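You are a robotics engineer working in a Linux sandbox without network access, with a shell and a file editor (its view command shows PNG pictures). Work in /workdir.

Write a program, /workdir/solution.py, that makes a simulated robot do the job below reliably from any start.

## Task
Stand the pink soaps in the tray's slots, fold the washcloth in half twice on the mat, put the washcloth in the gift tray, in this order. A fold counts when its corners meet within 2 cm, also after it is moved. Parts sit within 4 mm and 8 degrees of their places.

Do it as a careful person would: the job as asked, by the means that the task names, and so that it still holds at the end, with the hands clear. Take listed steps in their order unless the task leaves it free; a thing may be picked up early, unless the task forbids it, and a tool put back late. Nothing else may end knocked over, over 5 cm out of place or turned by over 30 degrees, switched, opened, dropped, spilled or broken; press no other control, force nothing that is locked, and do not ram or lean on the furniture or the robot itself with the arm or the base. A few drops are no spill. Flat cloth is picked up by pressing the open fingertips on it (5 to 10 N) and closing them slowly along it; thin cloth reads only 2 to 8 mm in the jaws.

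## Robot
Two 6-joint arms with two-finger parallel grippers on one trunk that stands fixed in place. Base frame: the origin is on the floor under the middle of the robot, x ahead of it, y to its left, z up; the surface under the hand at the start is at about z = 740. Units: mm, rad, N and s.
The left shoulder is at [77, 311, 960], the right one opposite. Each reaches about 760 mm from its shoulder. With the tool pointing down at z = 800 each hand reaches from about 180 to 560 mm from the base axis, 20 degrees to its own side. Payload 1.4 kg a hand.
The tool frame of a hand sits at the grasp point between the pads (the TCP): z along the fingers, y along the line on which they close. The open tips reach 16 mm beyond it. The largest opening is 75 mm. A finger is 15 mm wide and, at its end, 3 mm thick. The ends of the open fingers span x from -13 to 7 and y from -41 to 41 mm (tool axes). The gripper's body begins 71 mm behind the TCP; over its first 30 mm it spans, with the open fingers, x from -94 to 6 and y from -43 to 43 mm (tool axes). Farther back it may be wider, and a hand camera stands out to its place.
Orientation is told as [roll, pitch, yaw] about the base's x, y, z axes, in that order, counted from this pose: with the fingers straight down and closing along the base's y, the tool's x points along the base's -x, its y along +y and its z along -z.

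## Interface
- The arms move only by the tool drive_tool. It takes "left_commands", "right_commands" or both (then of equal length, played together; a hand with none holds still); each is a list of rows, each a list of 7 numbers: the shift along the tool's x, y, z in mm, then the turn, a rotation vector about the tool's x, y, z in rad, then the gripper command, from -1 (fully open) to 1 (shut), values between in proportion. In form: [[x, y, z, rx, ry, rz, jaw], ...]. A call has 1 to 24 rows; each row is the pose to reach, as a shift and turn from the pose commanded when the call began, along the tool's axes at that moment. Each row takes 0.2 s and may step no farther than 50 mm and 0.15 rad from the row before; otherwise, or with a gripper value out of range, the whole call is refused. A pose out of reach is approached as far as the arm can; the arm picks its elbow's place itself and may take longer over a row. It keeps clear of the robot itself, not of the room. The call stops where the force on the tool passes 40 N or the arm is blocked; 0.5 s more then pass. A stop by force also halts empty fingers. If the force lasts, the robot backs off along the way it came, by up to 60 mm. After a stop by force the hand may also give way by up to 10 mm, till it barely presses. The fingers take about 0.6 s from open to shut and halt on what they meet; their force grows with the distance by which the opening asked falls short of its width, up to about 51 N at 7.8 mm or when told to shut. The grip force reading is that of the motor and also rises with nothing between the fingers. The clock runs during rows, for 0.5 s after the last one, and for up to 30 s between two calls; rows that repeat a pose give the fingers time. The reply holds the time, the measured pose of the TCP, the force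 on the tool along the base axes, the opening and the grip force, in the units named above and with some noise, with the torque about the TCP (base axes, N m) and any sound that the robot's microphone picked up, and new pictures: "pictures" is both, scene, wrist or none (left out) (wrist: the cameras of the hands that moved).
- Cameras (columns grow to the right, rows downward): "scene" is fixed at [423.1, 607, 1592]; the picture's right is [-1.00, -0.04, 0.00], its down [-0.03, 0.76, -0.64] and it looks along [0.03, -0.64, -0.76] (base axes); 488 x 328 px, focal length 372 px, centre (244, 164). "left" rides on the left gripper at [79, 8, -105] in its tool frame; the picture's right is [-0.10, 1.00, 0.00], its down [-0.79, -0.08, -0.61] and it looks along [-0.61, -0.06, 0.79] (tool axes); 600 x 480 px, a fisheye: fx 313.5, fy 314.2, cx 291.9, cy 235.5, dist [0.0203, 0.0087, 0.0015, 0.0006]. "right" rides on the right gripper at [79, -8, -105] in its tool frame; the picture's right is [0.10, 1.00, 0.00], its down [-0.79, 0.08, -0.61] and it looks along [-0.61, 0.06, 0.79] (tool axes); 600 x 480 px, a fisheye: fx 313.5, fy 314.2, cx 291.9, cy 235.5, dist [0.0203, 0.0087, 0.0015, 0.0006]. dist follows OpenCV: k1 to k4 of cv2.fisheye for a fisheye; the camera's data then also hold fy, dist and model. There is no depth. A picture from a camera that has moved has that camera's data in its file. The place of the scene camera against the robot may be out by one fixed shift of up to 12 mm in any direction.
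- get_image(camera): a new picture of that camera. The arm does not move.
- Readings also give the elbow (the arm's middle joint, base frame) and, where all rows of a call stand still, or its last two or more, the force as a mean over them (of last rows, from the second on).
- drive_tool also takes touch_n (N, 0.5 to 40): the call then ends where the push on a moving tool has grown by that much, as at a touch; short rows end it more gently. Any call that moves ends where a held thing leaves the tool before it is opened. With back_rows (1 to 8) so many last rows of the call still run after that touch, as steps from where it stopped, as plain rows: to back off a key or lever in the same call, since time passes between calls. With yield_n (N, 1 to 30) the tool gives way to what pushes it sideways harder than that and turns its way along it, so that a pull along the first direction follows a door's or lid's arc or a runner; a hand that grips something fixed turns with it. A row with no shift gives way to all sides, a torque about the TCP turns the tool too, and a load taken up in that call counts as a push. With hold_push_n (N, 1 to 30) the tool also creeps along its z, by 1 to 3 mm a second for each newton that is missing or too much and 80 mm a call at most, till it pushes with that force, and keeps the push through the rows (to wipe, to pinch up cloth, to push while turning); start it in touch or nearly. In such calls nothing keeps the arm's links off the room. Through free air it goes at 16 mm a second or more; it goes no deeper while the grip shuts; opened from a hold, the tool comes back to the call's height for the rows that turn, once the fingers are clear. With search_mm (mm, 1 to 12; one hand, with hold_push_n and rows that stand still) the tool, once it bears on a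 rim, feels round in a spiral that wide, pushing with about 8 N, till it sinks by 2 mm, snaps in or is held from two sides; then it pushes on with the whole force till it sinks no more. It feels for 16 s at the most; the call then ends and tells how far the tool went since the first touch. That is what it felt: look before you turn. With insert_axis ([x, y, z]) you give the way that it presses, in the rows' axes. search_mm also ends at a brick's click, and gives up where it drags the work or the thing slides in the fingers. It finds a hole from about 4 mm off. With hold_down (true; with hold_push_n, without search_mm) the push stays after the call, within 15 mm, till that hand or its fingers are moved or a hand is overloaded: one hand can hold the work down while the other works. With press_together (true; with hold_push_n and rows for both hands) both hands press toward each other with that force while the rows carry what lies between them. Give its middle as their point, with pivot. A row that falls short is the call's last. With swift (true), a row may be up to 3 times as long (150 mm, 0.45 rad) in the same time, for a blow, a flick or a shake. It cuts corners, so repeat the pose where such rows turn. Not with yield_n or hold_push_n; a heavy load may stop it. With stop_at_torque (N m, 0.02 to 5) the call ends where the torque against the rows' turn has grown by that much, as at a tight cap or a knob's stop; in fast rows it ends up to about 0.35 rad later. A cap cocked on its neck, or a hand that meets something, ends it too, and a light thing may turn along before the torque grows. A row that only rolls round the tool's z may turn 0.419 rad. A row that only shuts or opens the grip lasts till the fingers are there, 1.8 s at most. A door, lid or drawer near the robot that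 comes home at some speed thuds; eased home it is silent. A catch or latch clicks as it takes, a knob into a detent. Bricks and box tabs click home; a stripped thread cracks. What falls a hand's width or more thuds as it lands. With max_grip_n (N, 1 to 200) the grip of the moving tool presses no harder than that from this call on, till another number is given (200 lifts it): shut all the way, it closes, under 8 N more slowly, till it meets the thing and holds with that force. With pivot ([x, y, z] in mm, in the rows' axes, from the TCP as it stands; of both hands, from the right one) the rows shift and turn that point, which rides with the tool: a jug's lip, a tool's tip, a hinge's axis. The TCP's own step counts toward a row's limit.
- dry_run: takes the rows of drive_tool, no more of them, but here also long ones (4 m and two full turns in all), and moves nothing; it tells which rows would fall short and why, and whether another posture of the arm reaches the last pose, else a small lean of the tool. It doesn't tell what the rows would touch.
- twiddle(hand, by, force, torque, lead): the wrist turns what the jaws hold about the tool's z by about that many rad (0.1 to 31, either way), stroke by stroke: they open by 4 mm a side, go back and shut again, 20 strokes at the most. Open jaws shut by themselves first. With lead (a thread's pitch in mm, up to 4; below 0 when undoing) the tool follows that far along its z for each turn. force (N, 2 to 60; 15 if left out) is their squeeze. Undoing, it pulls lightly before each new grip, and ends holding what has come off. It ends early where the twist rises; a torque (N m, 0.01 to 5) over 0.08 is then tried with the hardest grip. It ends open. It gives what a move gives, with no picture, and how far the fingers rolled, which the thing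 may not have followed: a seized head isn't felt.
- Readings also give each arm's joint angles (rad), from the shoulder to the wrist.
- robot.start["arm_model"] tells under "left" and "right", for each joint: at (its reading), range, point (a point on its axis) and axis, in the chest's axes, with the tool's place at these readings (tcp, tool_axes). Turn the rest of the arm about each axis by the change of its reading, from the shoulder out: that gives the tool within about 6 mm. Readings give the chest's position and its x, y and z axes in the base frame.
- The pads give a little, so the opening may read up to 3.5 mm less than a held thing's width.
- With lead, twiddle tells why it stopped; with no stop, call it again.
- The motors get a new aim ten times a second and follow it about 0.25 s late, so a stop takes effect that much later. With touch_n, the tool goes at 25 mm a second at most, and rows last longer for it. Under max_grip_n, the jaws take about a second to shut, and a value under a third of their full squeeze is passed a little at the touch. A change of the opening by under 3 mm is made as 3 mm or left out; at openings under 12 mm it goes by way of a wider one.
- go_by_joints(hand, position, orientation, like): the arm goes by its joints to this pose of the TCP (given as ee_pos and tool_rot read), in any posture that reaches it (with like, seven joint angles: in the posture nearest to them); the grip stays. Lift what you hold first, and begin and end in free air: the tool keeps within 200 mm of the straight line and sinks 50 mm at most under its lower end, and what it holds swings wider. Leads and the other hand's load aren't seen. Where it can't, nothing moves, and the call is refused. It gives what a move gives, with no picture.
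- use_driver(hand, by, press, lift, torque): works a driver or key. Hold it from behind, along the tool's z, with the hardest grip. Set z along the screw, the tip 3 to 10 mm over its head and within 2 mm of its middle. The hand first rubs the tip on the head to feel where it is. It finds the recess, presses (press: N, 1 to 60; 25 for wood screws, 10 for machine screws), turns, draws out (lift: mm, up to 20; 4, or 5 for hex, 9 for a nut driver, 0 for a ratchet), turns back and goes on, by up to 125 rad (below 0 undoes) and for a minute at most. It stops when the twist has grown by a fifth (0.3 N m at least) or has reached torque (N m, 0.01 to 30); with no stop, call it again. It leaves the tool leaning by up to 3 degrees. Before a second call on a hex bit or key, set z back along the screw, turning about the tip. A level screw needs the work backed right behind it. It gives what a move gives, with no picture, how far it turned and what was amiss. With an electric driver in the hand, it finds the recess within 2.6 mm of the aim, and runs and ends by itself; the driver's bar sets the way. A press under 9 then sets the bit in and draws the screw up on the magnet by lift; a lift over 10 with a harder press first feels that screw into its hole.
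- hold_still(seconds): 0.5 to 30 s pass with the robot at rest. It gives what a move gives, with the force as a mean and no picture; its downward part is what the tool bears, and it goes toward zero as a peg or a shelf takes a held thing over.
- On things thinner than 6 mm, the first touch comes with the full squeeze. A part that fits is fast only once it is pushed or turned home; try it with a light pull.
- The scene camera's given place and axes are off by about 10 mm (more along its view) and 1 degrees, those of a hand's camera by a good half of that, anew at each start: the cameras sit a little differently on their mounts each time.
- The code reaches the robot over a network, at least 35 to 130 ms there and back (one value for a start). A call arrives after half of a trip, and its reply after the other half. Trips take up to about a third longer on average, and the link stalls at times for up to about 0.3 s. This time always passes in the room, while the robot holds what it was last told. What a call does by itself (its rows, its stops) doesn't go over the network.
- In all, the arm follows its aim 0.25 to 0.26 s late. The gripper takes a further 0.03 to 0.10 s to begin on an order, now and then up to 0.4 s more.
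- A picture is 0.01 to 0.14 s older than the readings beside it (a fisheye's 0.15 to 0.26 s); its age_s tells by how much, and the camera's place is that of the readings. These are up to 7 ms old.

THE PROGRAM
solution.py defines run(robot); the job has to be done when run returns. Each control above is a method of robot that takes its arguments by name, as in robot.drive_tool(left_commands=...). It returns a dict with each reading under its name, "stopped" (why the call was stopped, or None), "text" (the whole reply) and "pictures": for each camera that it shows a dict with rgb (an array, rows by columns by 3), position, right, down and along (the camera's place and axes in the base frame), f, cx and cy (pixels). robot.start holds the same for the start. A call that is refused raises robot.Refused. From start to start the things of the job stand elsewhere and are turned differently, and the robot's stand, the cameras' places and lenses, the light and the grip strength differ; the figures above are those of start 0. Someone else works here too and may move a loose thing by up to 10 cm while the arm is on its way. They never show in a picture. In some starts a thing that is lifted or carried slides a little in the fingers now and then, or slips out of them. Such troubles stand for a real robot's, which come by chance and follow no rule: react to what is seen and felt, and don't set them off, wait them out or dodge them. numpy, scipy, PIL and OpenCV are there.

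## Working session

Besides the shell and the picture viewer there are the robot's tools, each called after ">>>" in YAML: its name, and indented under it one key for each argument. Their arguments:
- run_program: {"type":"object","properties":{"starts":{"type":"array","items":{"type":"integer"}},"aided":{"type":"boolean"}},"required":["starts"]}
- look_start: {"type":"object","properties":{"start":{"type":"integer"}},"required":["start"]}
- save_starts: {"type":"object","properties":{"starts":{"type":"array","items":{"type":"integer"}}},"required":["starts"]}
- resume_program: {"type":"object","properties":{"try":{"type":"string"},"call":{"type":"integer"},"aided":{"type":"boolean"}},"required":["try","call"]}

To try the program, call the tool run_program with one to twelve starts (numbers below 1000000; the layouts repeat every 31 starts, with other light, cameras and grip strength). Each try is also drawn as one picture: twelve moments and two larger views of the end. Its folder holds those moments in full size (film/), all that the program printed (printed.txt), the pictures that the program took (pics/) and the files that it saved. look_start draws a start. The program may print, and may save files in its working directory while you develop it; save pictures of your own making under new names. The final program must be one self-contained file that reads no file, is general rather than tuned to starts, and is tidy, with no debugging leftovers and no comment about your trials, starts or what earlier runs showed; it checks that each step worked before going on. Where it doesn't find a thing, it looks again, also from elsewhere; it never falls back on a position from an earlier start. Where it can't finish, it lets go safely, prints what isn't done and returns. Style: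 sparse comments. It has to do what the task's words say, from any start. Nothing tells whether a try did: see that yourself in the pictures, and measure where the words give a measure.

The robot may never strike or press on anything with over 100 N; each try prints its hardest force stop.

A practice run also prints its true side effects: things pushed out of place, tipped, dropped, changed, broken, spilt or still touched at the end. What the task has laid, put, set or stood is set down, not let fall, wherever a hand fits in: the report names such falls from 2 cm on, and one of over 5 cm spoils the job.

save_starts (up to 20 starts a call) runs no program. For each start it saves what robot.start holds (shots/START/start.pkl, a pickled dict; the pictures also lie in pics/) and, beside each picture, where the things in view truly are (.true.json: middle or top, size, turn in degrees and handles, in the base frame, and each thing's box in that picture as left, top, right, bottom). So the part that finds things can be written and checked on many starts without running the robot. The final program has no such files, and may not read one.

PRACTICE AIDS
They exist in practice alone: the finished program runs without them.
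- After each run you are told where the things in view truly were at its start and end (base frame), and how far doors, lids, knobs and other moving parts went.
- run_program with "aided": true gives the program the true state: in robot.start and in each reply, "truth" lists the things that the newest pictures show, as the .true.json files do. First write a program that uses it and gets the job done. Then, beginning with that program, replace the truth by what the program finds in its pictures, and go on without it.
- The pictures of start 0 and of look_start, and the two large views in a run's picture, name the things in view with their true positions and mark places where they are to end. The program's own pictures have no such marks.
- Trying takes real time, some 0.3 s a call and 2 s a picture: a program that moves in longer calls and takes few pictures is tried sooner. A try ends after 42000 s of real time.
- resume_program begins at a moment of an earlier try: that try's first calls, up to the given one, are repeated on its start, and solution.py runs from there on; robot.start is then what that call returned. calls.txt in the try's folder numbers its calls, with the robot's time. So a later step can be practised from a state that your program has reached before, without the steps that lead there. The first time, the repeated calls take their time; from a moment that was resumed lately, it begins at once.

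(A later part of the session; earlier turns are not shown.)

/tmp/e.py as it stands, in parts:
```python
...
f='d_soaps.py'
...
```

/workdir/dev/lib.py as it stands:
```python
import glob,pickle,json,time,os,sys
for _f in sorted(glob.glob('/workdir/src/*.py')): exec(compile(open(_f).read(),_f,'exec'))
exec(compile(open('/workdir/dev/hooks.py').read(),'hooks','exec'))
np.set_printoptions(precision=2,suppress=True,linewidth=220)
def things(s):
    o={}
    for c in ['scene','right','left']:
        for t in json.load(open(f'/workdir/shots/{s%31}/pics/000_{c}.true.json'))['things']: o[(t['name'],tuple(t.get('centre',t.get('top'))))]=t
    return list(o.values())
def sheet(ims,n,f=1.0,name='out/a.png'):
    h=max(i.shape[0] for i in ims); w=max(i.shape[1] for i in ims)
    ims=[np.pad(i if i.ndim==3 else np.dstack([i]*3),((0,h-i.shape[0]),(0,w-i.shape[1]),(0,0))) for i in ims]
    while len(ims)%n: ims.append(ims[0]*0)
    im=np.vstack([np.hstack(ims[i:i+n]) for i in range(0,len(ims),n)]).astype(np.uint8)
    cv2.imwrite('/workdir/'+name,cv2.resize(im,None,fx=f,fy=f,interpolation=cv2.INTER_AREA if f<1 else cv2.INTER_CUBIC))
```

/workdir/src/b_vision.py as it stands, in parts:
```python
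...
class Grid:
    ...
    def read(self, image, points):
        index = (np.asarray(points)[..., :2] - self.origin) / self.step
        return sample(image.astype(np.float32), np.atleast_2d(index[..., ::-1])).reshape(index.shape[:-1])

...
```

View /workdir/runs/099_start1001/film.png

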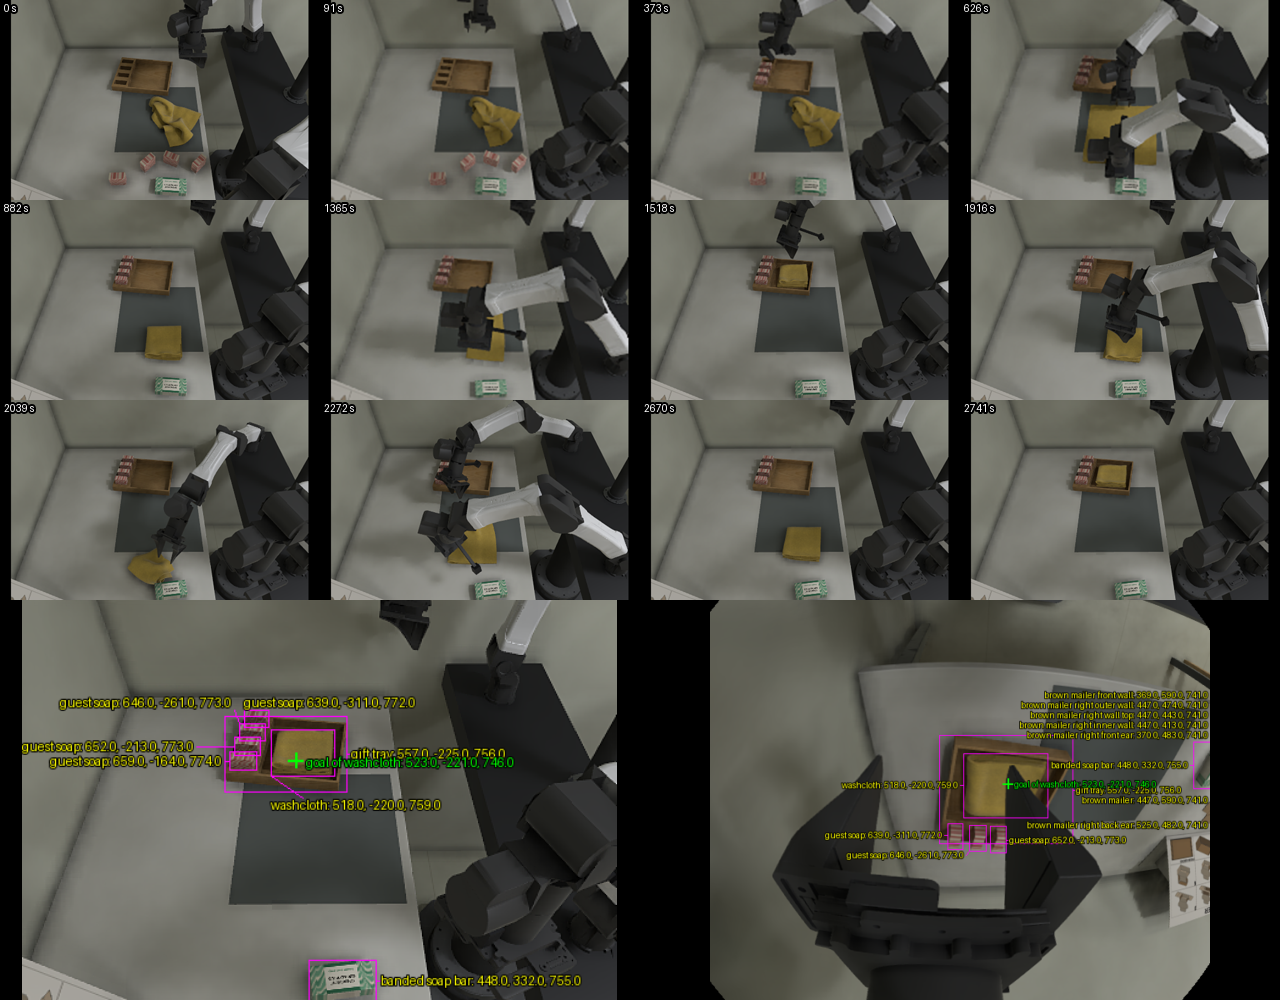

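```bash
cd /workdir; ls runs/099_start1001/pics | grep png | head -60; cmp solution.py old/final_3.py && echo same
```

```text
000_left.png
000_right.png
000_scene.png
001_scene.png
002_left.png
003_right.png
006_scene.png
008_left.png
011_left.png
013_left.png
016_left.png
018_left.png
021_left.png
023_left.png
026_left.png
028_left.png
034_right.png
036_right.png
038_right.png
041_right.png
043_right.png
046_right.png
048_right.png
051_right.png
053_right.png
056_scene.png
057_scene.png
059_right.png
062_right.png
066_right.png
070_left.png
072_left.png
075_left.png
078_left.png
082_right.png
087_right.png
093_scene.png
095_right.png
098_right.png
1008_scene.png
100_right.png
1012_left.png
1014_left.png
1017_left.png
1019_left.png
1029_scene.png
1031_left.png
1034_left.png
1036_left.png
1038_left.png
104_left.png
1050_scene.png
1052_left.png
1054_left.png
1056_left.png
1059_left.png
1060_right.png
106_left.png
1071_scene.png
1074_left.png
same
```

```bash
cd /workdir; cat dev/t92.py; python3 - <<'E'
import os,re
d='runs/099_start1001/pics'
L=sorted([f for f in os.listdir(d) if f.endswith('png')], key=lambda f:int(f.split('_')[0]))
print(' '.join(f[:-4] for f in L[:140]))
print(L[-8:])
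E
```

```text
# crops round a world point from all wrist pictures of a try that see it from near; args: RUN x y z [first last]
exec(open('/workdir/dev/lib.py').read())
from PIL import Image
d='/workdir/runs/'+sys.argv[1]; P=np.array(sys.argv[2:5],float); a,b=map(int,sys.argv[5:7]); ims=[]
T={int(l.split()[0]):l.split()[1] for l in open(d+'/calls.txt')}
for f in sorted(glob.glob(d+'/pics/*.json'),key=lambda f:int(os.path.basename(f).split('_')[0])):
    n=int(os.path.basename(f).split('_')[0])
    if 'scene' in f or not a<=n<=b: continue
    j=json.load(open(f)); R=np.array([j['right'],j['down'],j['along']]); c=R@(P-j['position'])
    th=np.arctan2(np.hypot(*c[:2]),c[2]); r=norm(c)
    if th>0.75 or r>420: continue
    u=np.array([j['cx'],j['cy']])+j['f']*th*unit(c[:2]); h=int(j['f']*75/r)
    im=np.pad(cv2.imread(f[:-4]+'png'),((300,300),(300,300),(0,0)))[int(u[1])+300-h:int(u[1])+300+h,int(u[0])+300-h:int(u[0])+300+h]
    im=cv2.resize(im,(220,220),interpolation=cv2.INTER_CUBIC); im=np.clip(im*(190/np.percentile(im,92)),0,255).astype(np.uint8)
    cv2.putText(im,'%d %ss'%(n,T.get(n,'')),(2,14),0,0.5,(255,255,0),1); ims.append(im)
print(len(ims)); sheet(ims[-35:],7)
000_scene 000_left 000_right 001_scene 002_left 003_right 006_scene 008_left 011_left 013_left 016_left 018_left 021_left 023_left 026_left 028_left 034_right 036_right 038_right 041_right 043_right 046_right 048_right 051_right 053_right 056_scene 057_scene 059_right 062_right 066_right 070_left 072_left 075_left 078_left 082_right 087_right 093_scene 095_right 098_right 100_right 104_left 106_left 108_left 111_left 115_right 119_right 123_right 132_right 141_right 149_right 151_right 155_left 159_left 163_left 172_right 176_right 180_right 188_right 191_right 194_left 200_left 203_left 211_right 215_right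 219_right 230_right 233_right 236_left 241_left 245_left 252_right 257_right 260_right 270_right 272_right 274_scene 276_right 278_right 281_right 283_scene 284_scene 286_right 288_right 290_right 292_left 293_right 305_scene 309_left 311_left 313_left 322_scene 324_left 327_left 329_left 331_left 332_right 344_scene 347_left 350_left 352_left 355_left 356_right 380_scene 384_left 387_left 389_left 392_right 396_left 406_right 409_left 422_right 425_left 438_right 441_left 461_right 464_left 474_scene 476_left 478_left 480_left 482_left 484_scene 486_right 489_right 491_right 494_right 503_scene 505_right 507_right 509_right 511_right 513_right 525_scene 529_left 531_left 534_left 537_left 548_scene 550_left 553_left
['1293_scene.png', '1295_right.png', '1297_right.png', '1299_right.png', '1301_right.png', '1303_right.png', '1305_right.png', '1308_right.png']
```

```bash
cd /workdir; python3 dev/t92.py 099_start1001 659 -164 780 200 292
```

```text
6
```

View /workdir/out/a.png

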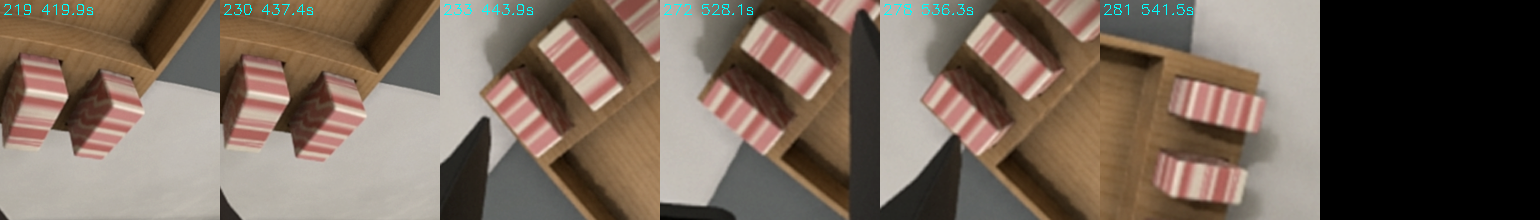

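```bash
cd /workdir; cat dev/t99.py; python3 dev/t99.py 099_start1001 155,159,163,172,176,180,188,191,194,200,203,211,215,219,230,233,236,241,245,252,257,260,270,272
```

```text
# pictures of given calls; args: RUN_startN c,c,c [cols]
exec(open('/workdir/dev/lib.py').read())
import glob,os,json
def pictures_of(run):
    d='/workdir/runs/'+run
    C=[l.split() for l in open(d+'/calls.txt') if l[0].isdigit()]
    P=sorted([(int(os.path.basename(f).split('_')[0]),f) for f in glob.glob(d+'/pics/*.json') if not os.path.basename(f).startswith('000')])
    G=[int(c[0]) for c in C if c[3]=='get_image']; return {g:p[1] for g,p in zip(G,P)}
if __name__=='__main__' and len(sys.argv)>2:
    pic=pictures_of(sys.argv[1]); ims=[]
    for c in map(int,sys.argv[2].split(',')):
        if c not in pic: print('no picture at',c); continue
        f=pic[c]; im=cv2.imread(f[:-4]+'png'); im=np.clip(im*(200/np.percentile(im,92)),0,255).astype(np.uint8)
        im=cv2.resize(im,(600,480)) if 'scene' in f else im; cv2.putText(im,'%d %s'%(c,os.path.basename(f)[:-5]),(4,16),0,0.6,(0,0,255),2); ims.append(im)
    sheet(ims,int(sys.argv[3]) if len(sys.argv)>3 else 3)
no picture at 155
no picture at 159
no picture at 172
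no picture at 176
no picture at 180
no picture at 188
no picture at 191
no picture at 194
no picture at 200
no picture at 203
no picture at 211
no picture at 215
no picture at 219
no picture at 230
no picture at 233
no picture at 241
no picture at 257
no picture at 260
```

View /workdir/out/a.png

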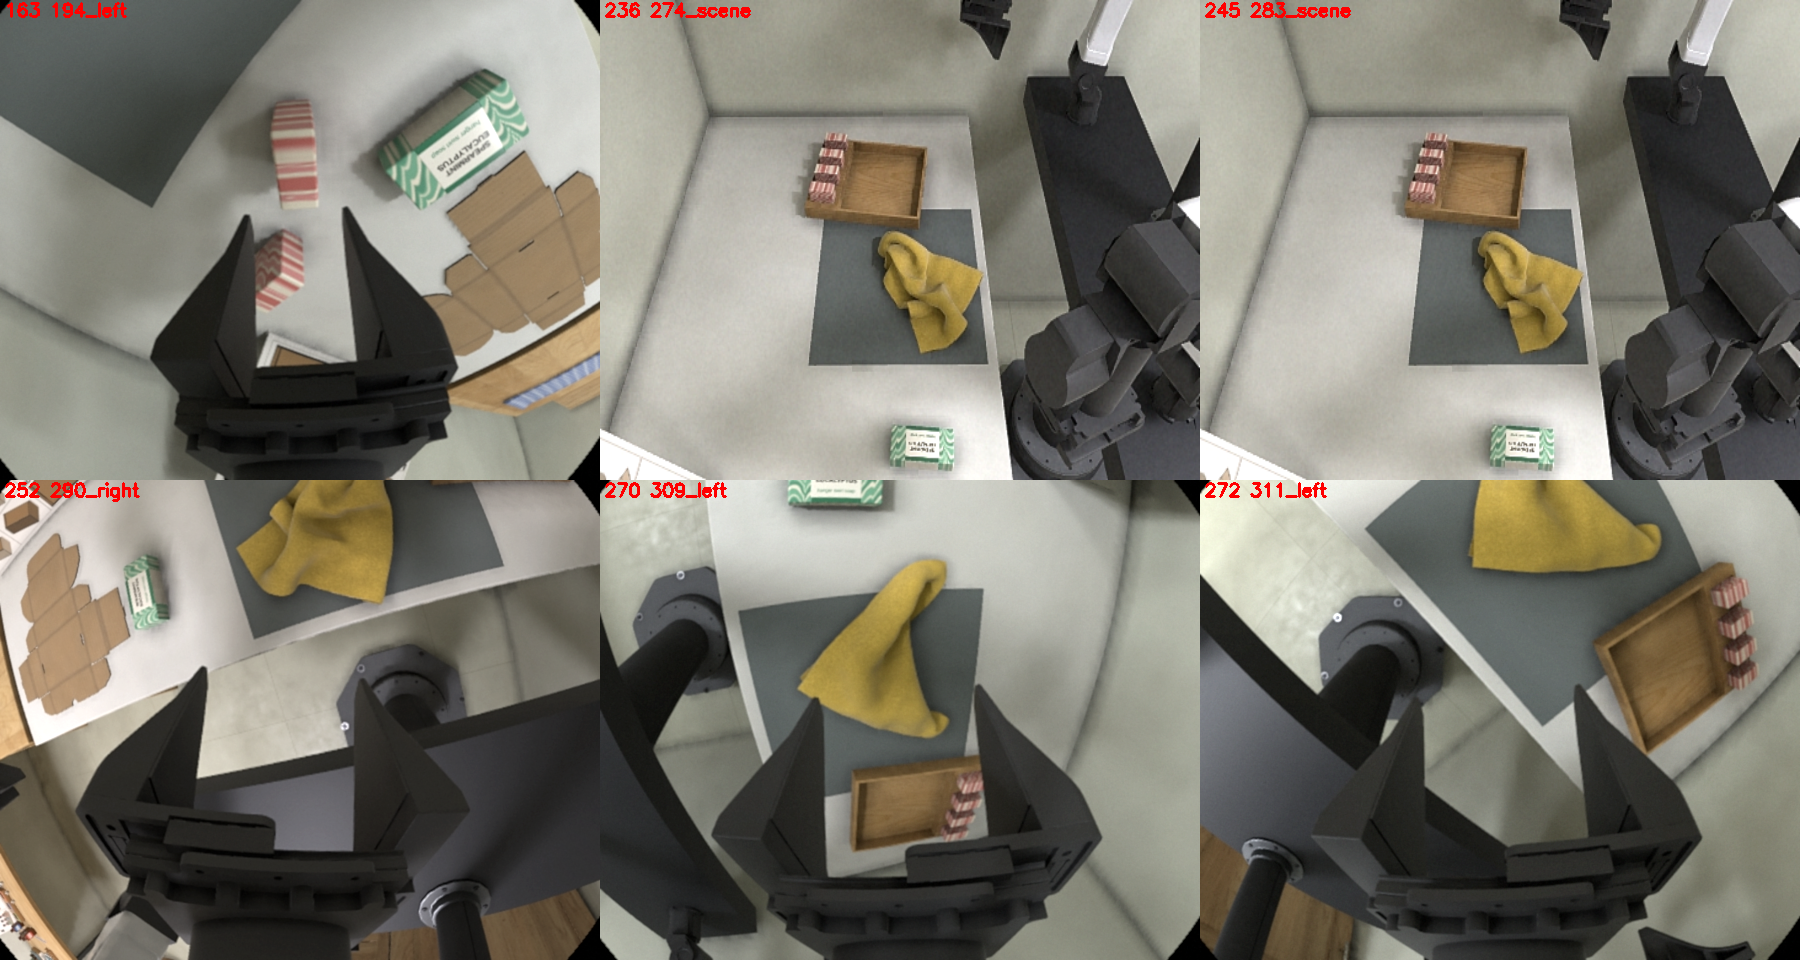

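```bash
cd /workdir; cat > dev/t106.py <<'E'
# pictures by their own numbers; args: RUN_startN first last [cols] [scale]
exec(open('/workdir/dev/lib.py').read())
d='/workdir/runs/'+sys.argv[1]; a,b=map(int,sys.argv[2:4]); s=float(sys.argv[5]) if len(sys.argv)>5 else 0.6; ims=[]
for f in sorted(glob.glob(d+'/pics/*.png'),key=lambda f:int(os.path.basename(f).split('_')[0])):
    n=int(os.path.basename(f).split('_')[0])
    if a<=n<=b:
        im=cv2.imread(f); im=np.clip(im*(200/np.percentile(im,92)),0,255).astype(np.uint8)
        im=cv2.resize(im,(int(600*s),int(480*s)),interpolation=cv2.INTER_AREA); cv2.putText(im,os.path.basename(f)[:-4],(4,16),0,0.55,(0,0,255),2); ims.append(im)
sheet(ims,int(sys.argv[4]) if len(sys.argv)>4 else 4)
E
python3 dev/t106.py 099_start1001 236 272 4 0.7
```

```text
(no output)
```

View /workdir/out/a.png

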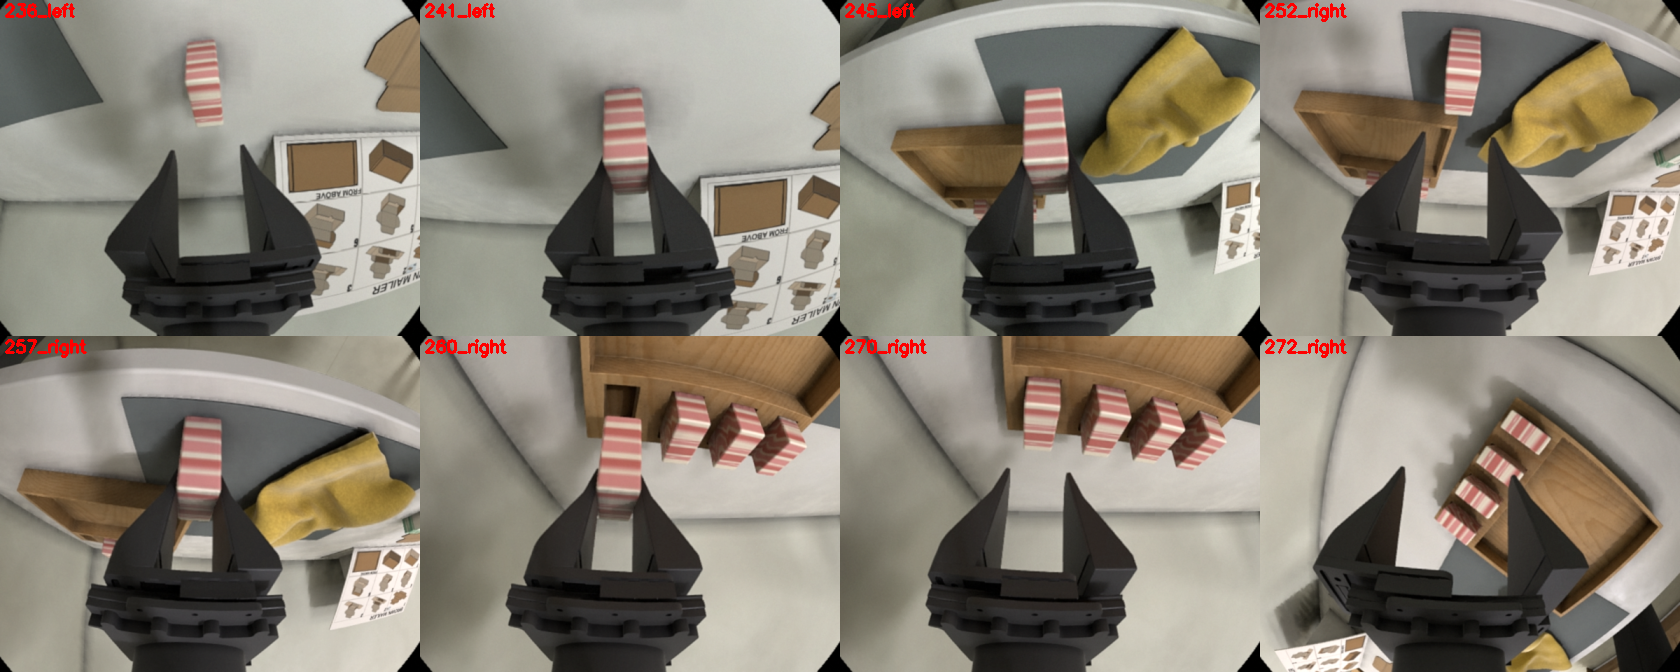

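```bash
cd /workdir; python3 dev/t106.py 099_start1001 70 151 5 0.6; sed -n 60,90p runs/099_start1001/calls.txt | cut -c1-160
```

```text
60 106.4 s drive_tool
61 106.5 s get_image
62 110.1 s drive_tool
63 110.2 s get_image
64 118.6 s drive_tool
65 123.6 s drive_tool
66 123.6 s get_image
67 125.5 s drive_tool
68 126.9 s drive_tool
69 129.3 s drive_tool
70 129.4 s get_image
71 131.2 s drive_tool
72 133.6 s drive_tool
73 135.2 s drive_tool
74 139.6 s drive_tool
75 139.7 s get_image
76 142.2 s drive_tool
77 142.3 s get_image
78 147.3 s drive_tool
79 147.4 s get_image
80 150.7 s drive_tool
81 150.7 s get_image
82 154.1 s drive_tool
83 156.4 s drive_tool
84 156.5 s get_image
85 160.2 s drive_tool
86 160.2 s get_image
87 162.3 s drive_tool
88 162.4 s get_image
89 166.8 s drive_tool
90 166.9 s get_image
```

View /workdir/out/a.png

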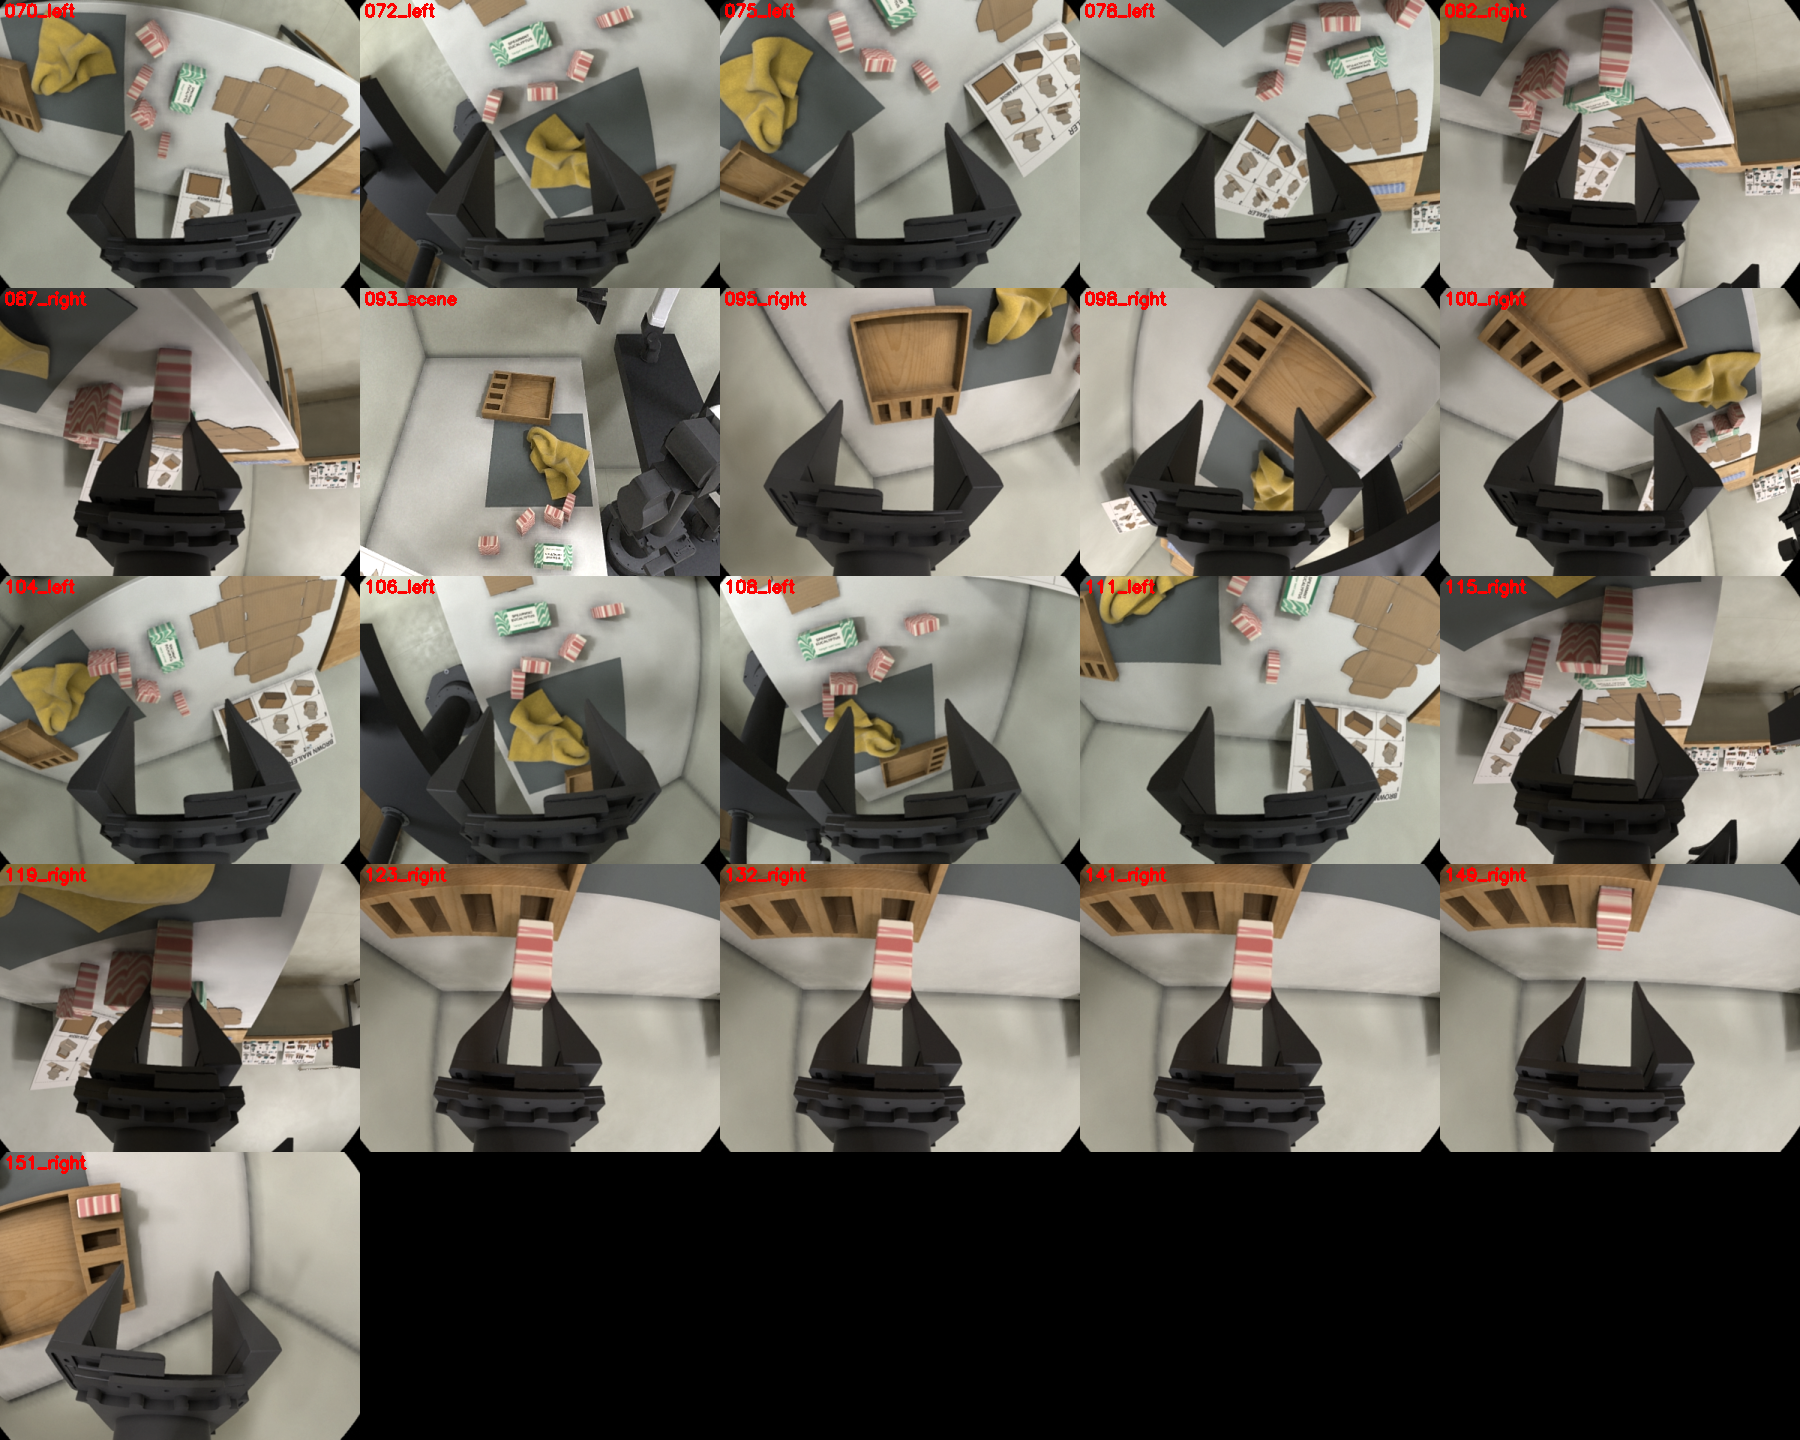

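```bash
cd /workdir
ls runs/*/log.txt | wc -l
echo tries with soap stage:; grep -l "PICK slot" runs/*/log.txt | wc -l
grep -c "slipped out" runs/*/log.txt | grep -v ":0"
echo; grep -h "SURPRISE" $(grep -l "PICK slot" runs/0[6-9]*/log.txt) | sed 's/.*SURPRISE//' | sort | uniq -c | sort -rn | head -20
```

```text
170
tries with soap stage:
102
runs/033_start7/log.txt:1
runs/039_start3/log.txt:1
runs/039_start5/log.txt:1
runs/051_start1/log.txt:1
runs/051_start3/log.txt:2
runs/053_start11/log.txt:1
runs/053_start9/log.txt:3
runs/058_start13/log.txt:3
runs/062_start30/log.txt:2
runs/065_start33/log.txt:2
runs/065_start46/log.txt:8
runs/065_start89/log.txt:1
runs/073_start31/log.txt:1
runs/073_start38/log.txt:2
runs/073_start51/log.txt:1
runs/075_start53/log.txt:1
runs/076_start0/log.txt:1
runs/076_start12/log.txt:1
runs/076_start3/log.txt:2
runs/077_start21/log.txt:2
runs/077_start3/log.txt:1
runs/078_start21/log.txt:2
runs/079_start55/log.txt:1
runs/079_start73/log.txt:1
runs/080_start86/log.txt:1
runs/082_start39/log.txt:1
runs/084_start131/log.txt:2
runs/085_start137/log.txt:1
runs/087_start152/log.txt:1
runs/094_start175/log.txt:2
runs/094_start176/log.txt:1
runs/096_start46/log.txt:1
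runs/097_start200/log.txt:1

     39  a soap slipped out of the fingers
     21  the tray is no longer where it was
     19  the washcloth was not found
     18  a soap is no longer where it was
     16  the washcloth is no longer where it was
     15  no more soaps were found
     14  the folded washcloth can't be brought to the tray
     11  the fingers missed what they were to take
     11  a corner of the washcloth can't be made out
      3  the fingers missed the washcloth
      3  the fingers met something on their way down
      3  something lies where a soap was to be put
      3  a place is out of the right arm's reach
      1  the washcloth has no corner that a hand can take
      1  a soap does not go into its slot
      1  a place is out of the left arm's reach
```

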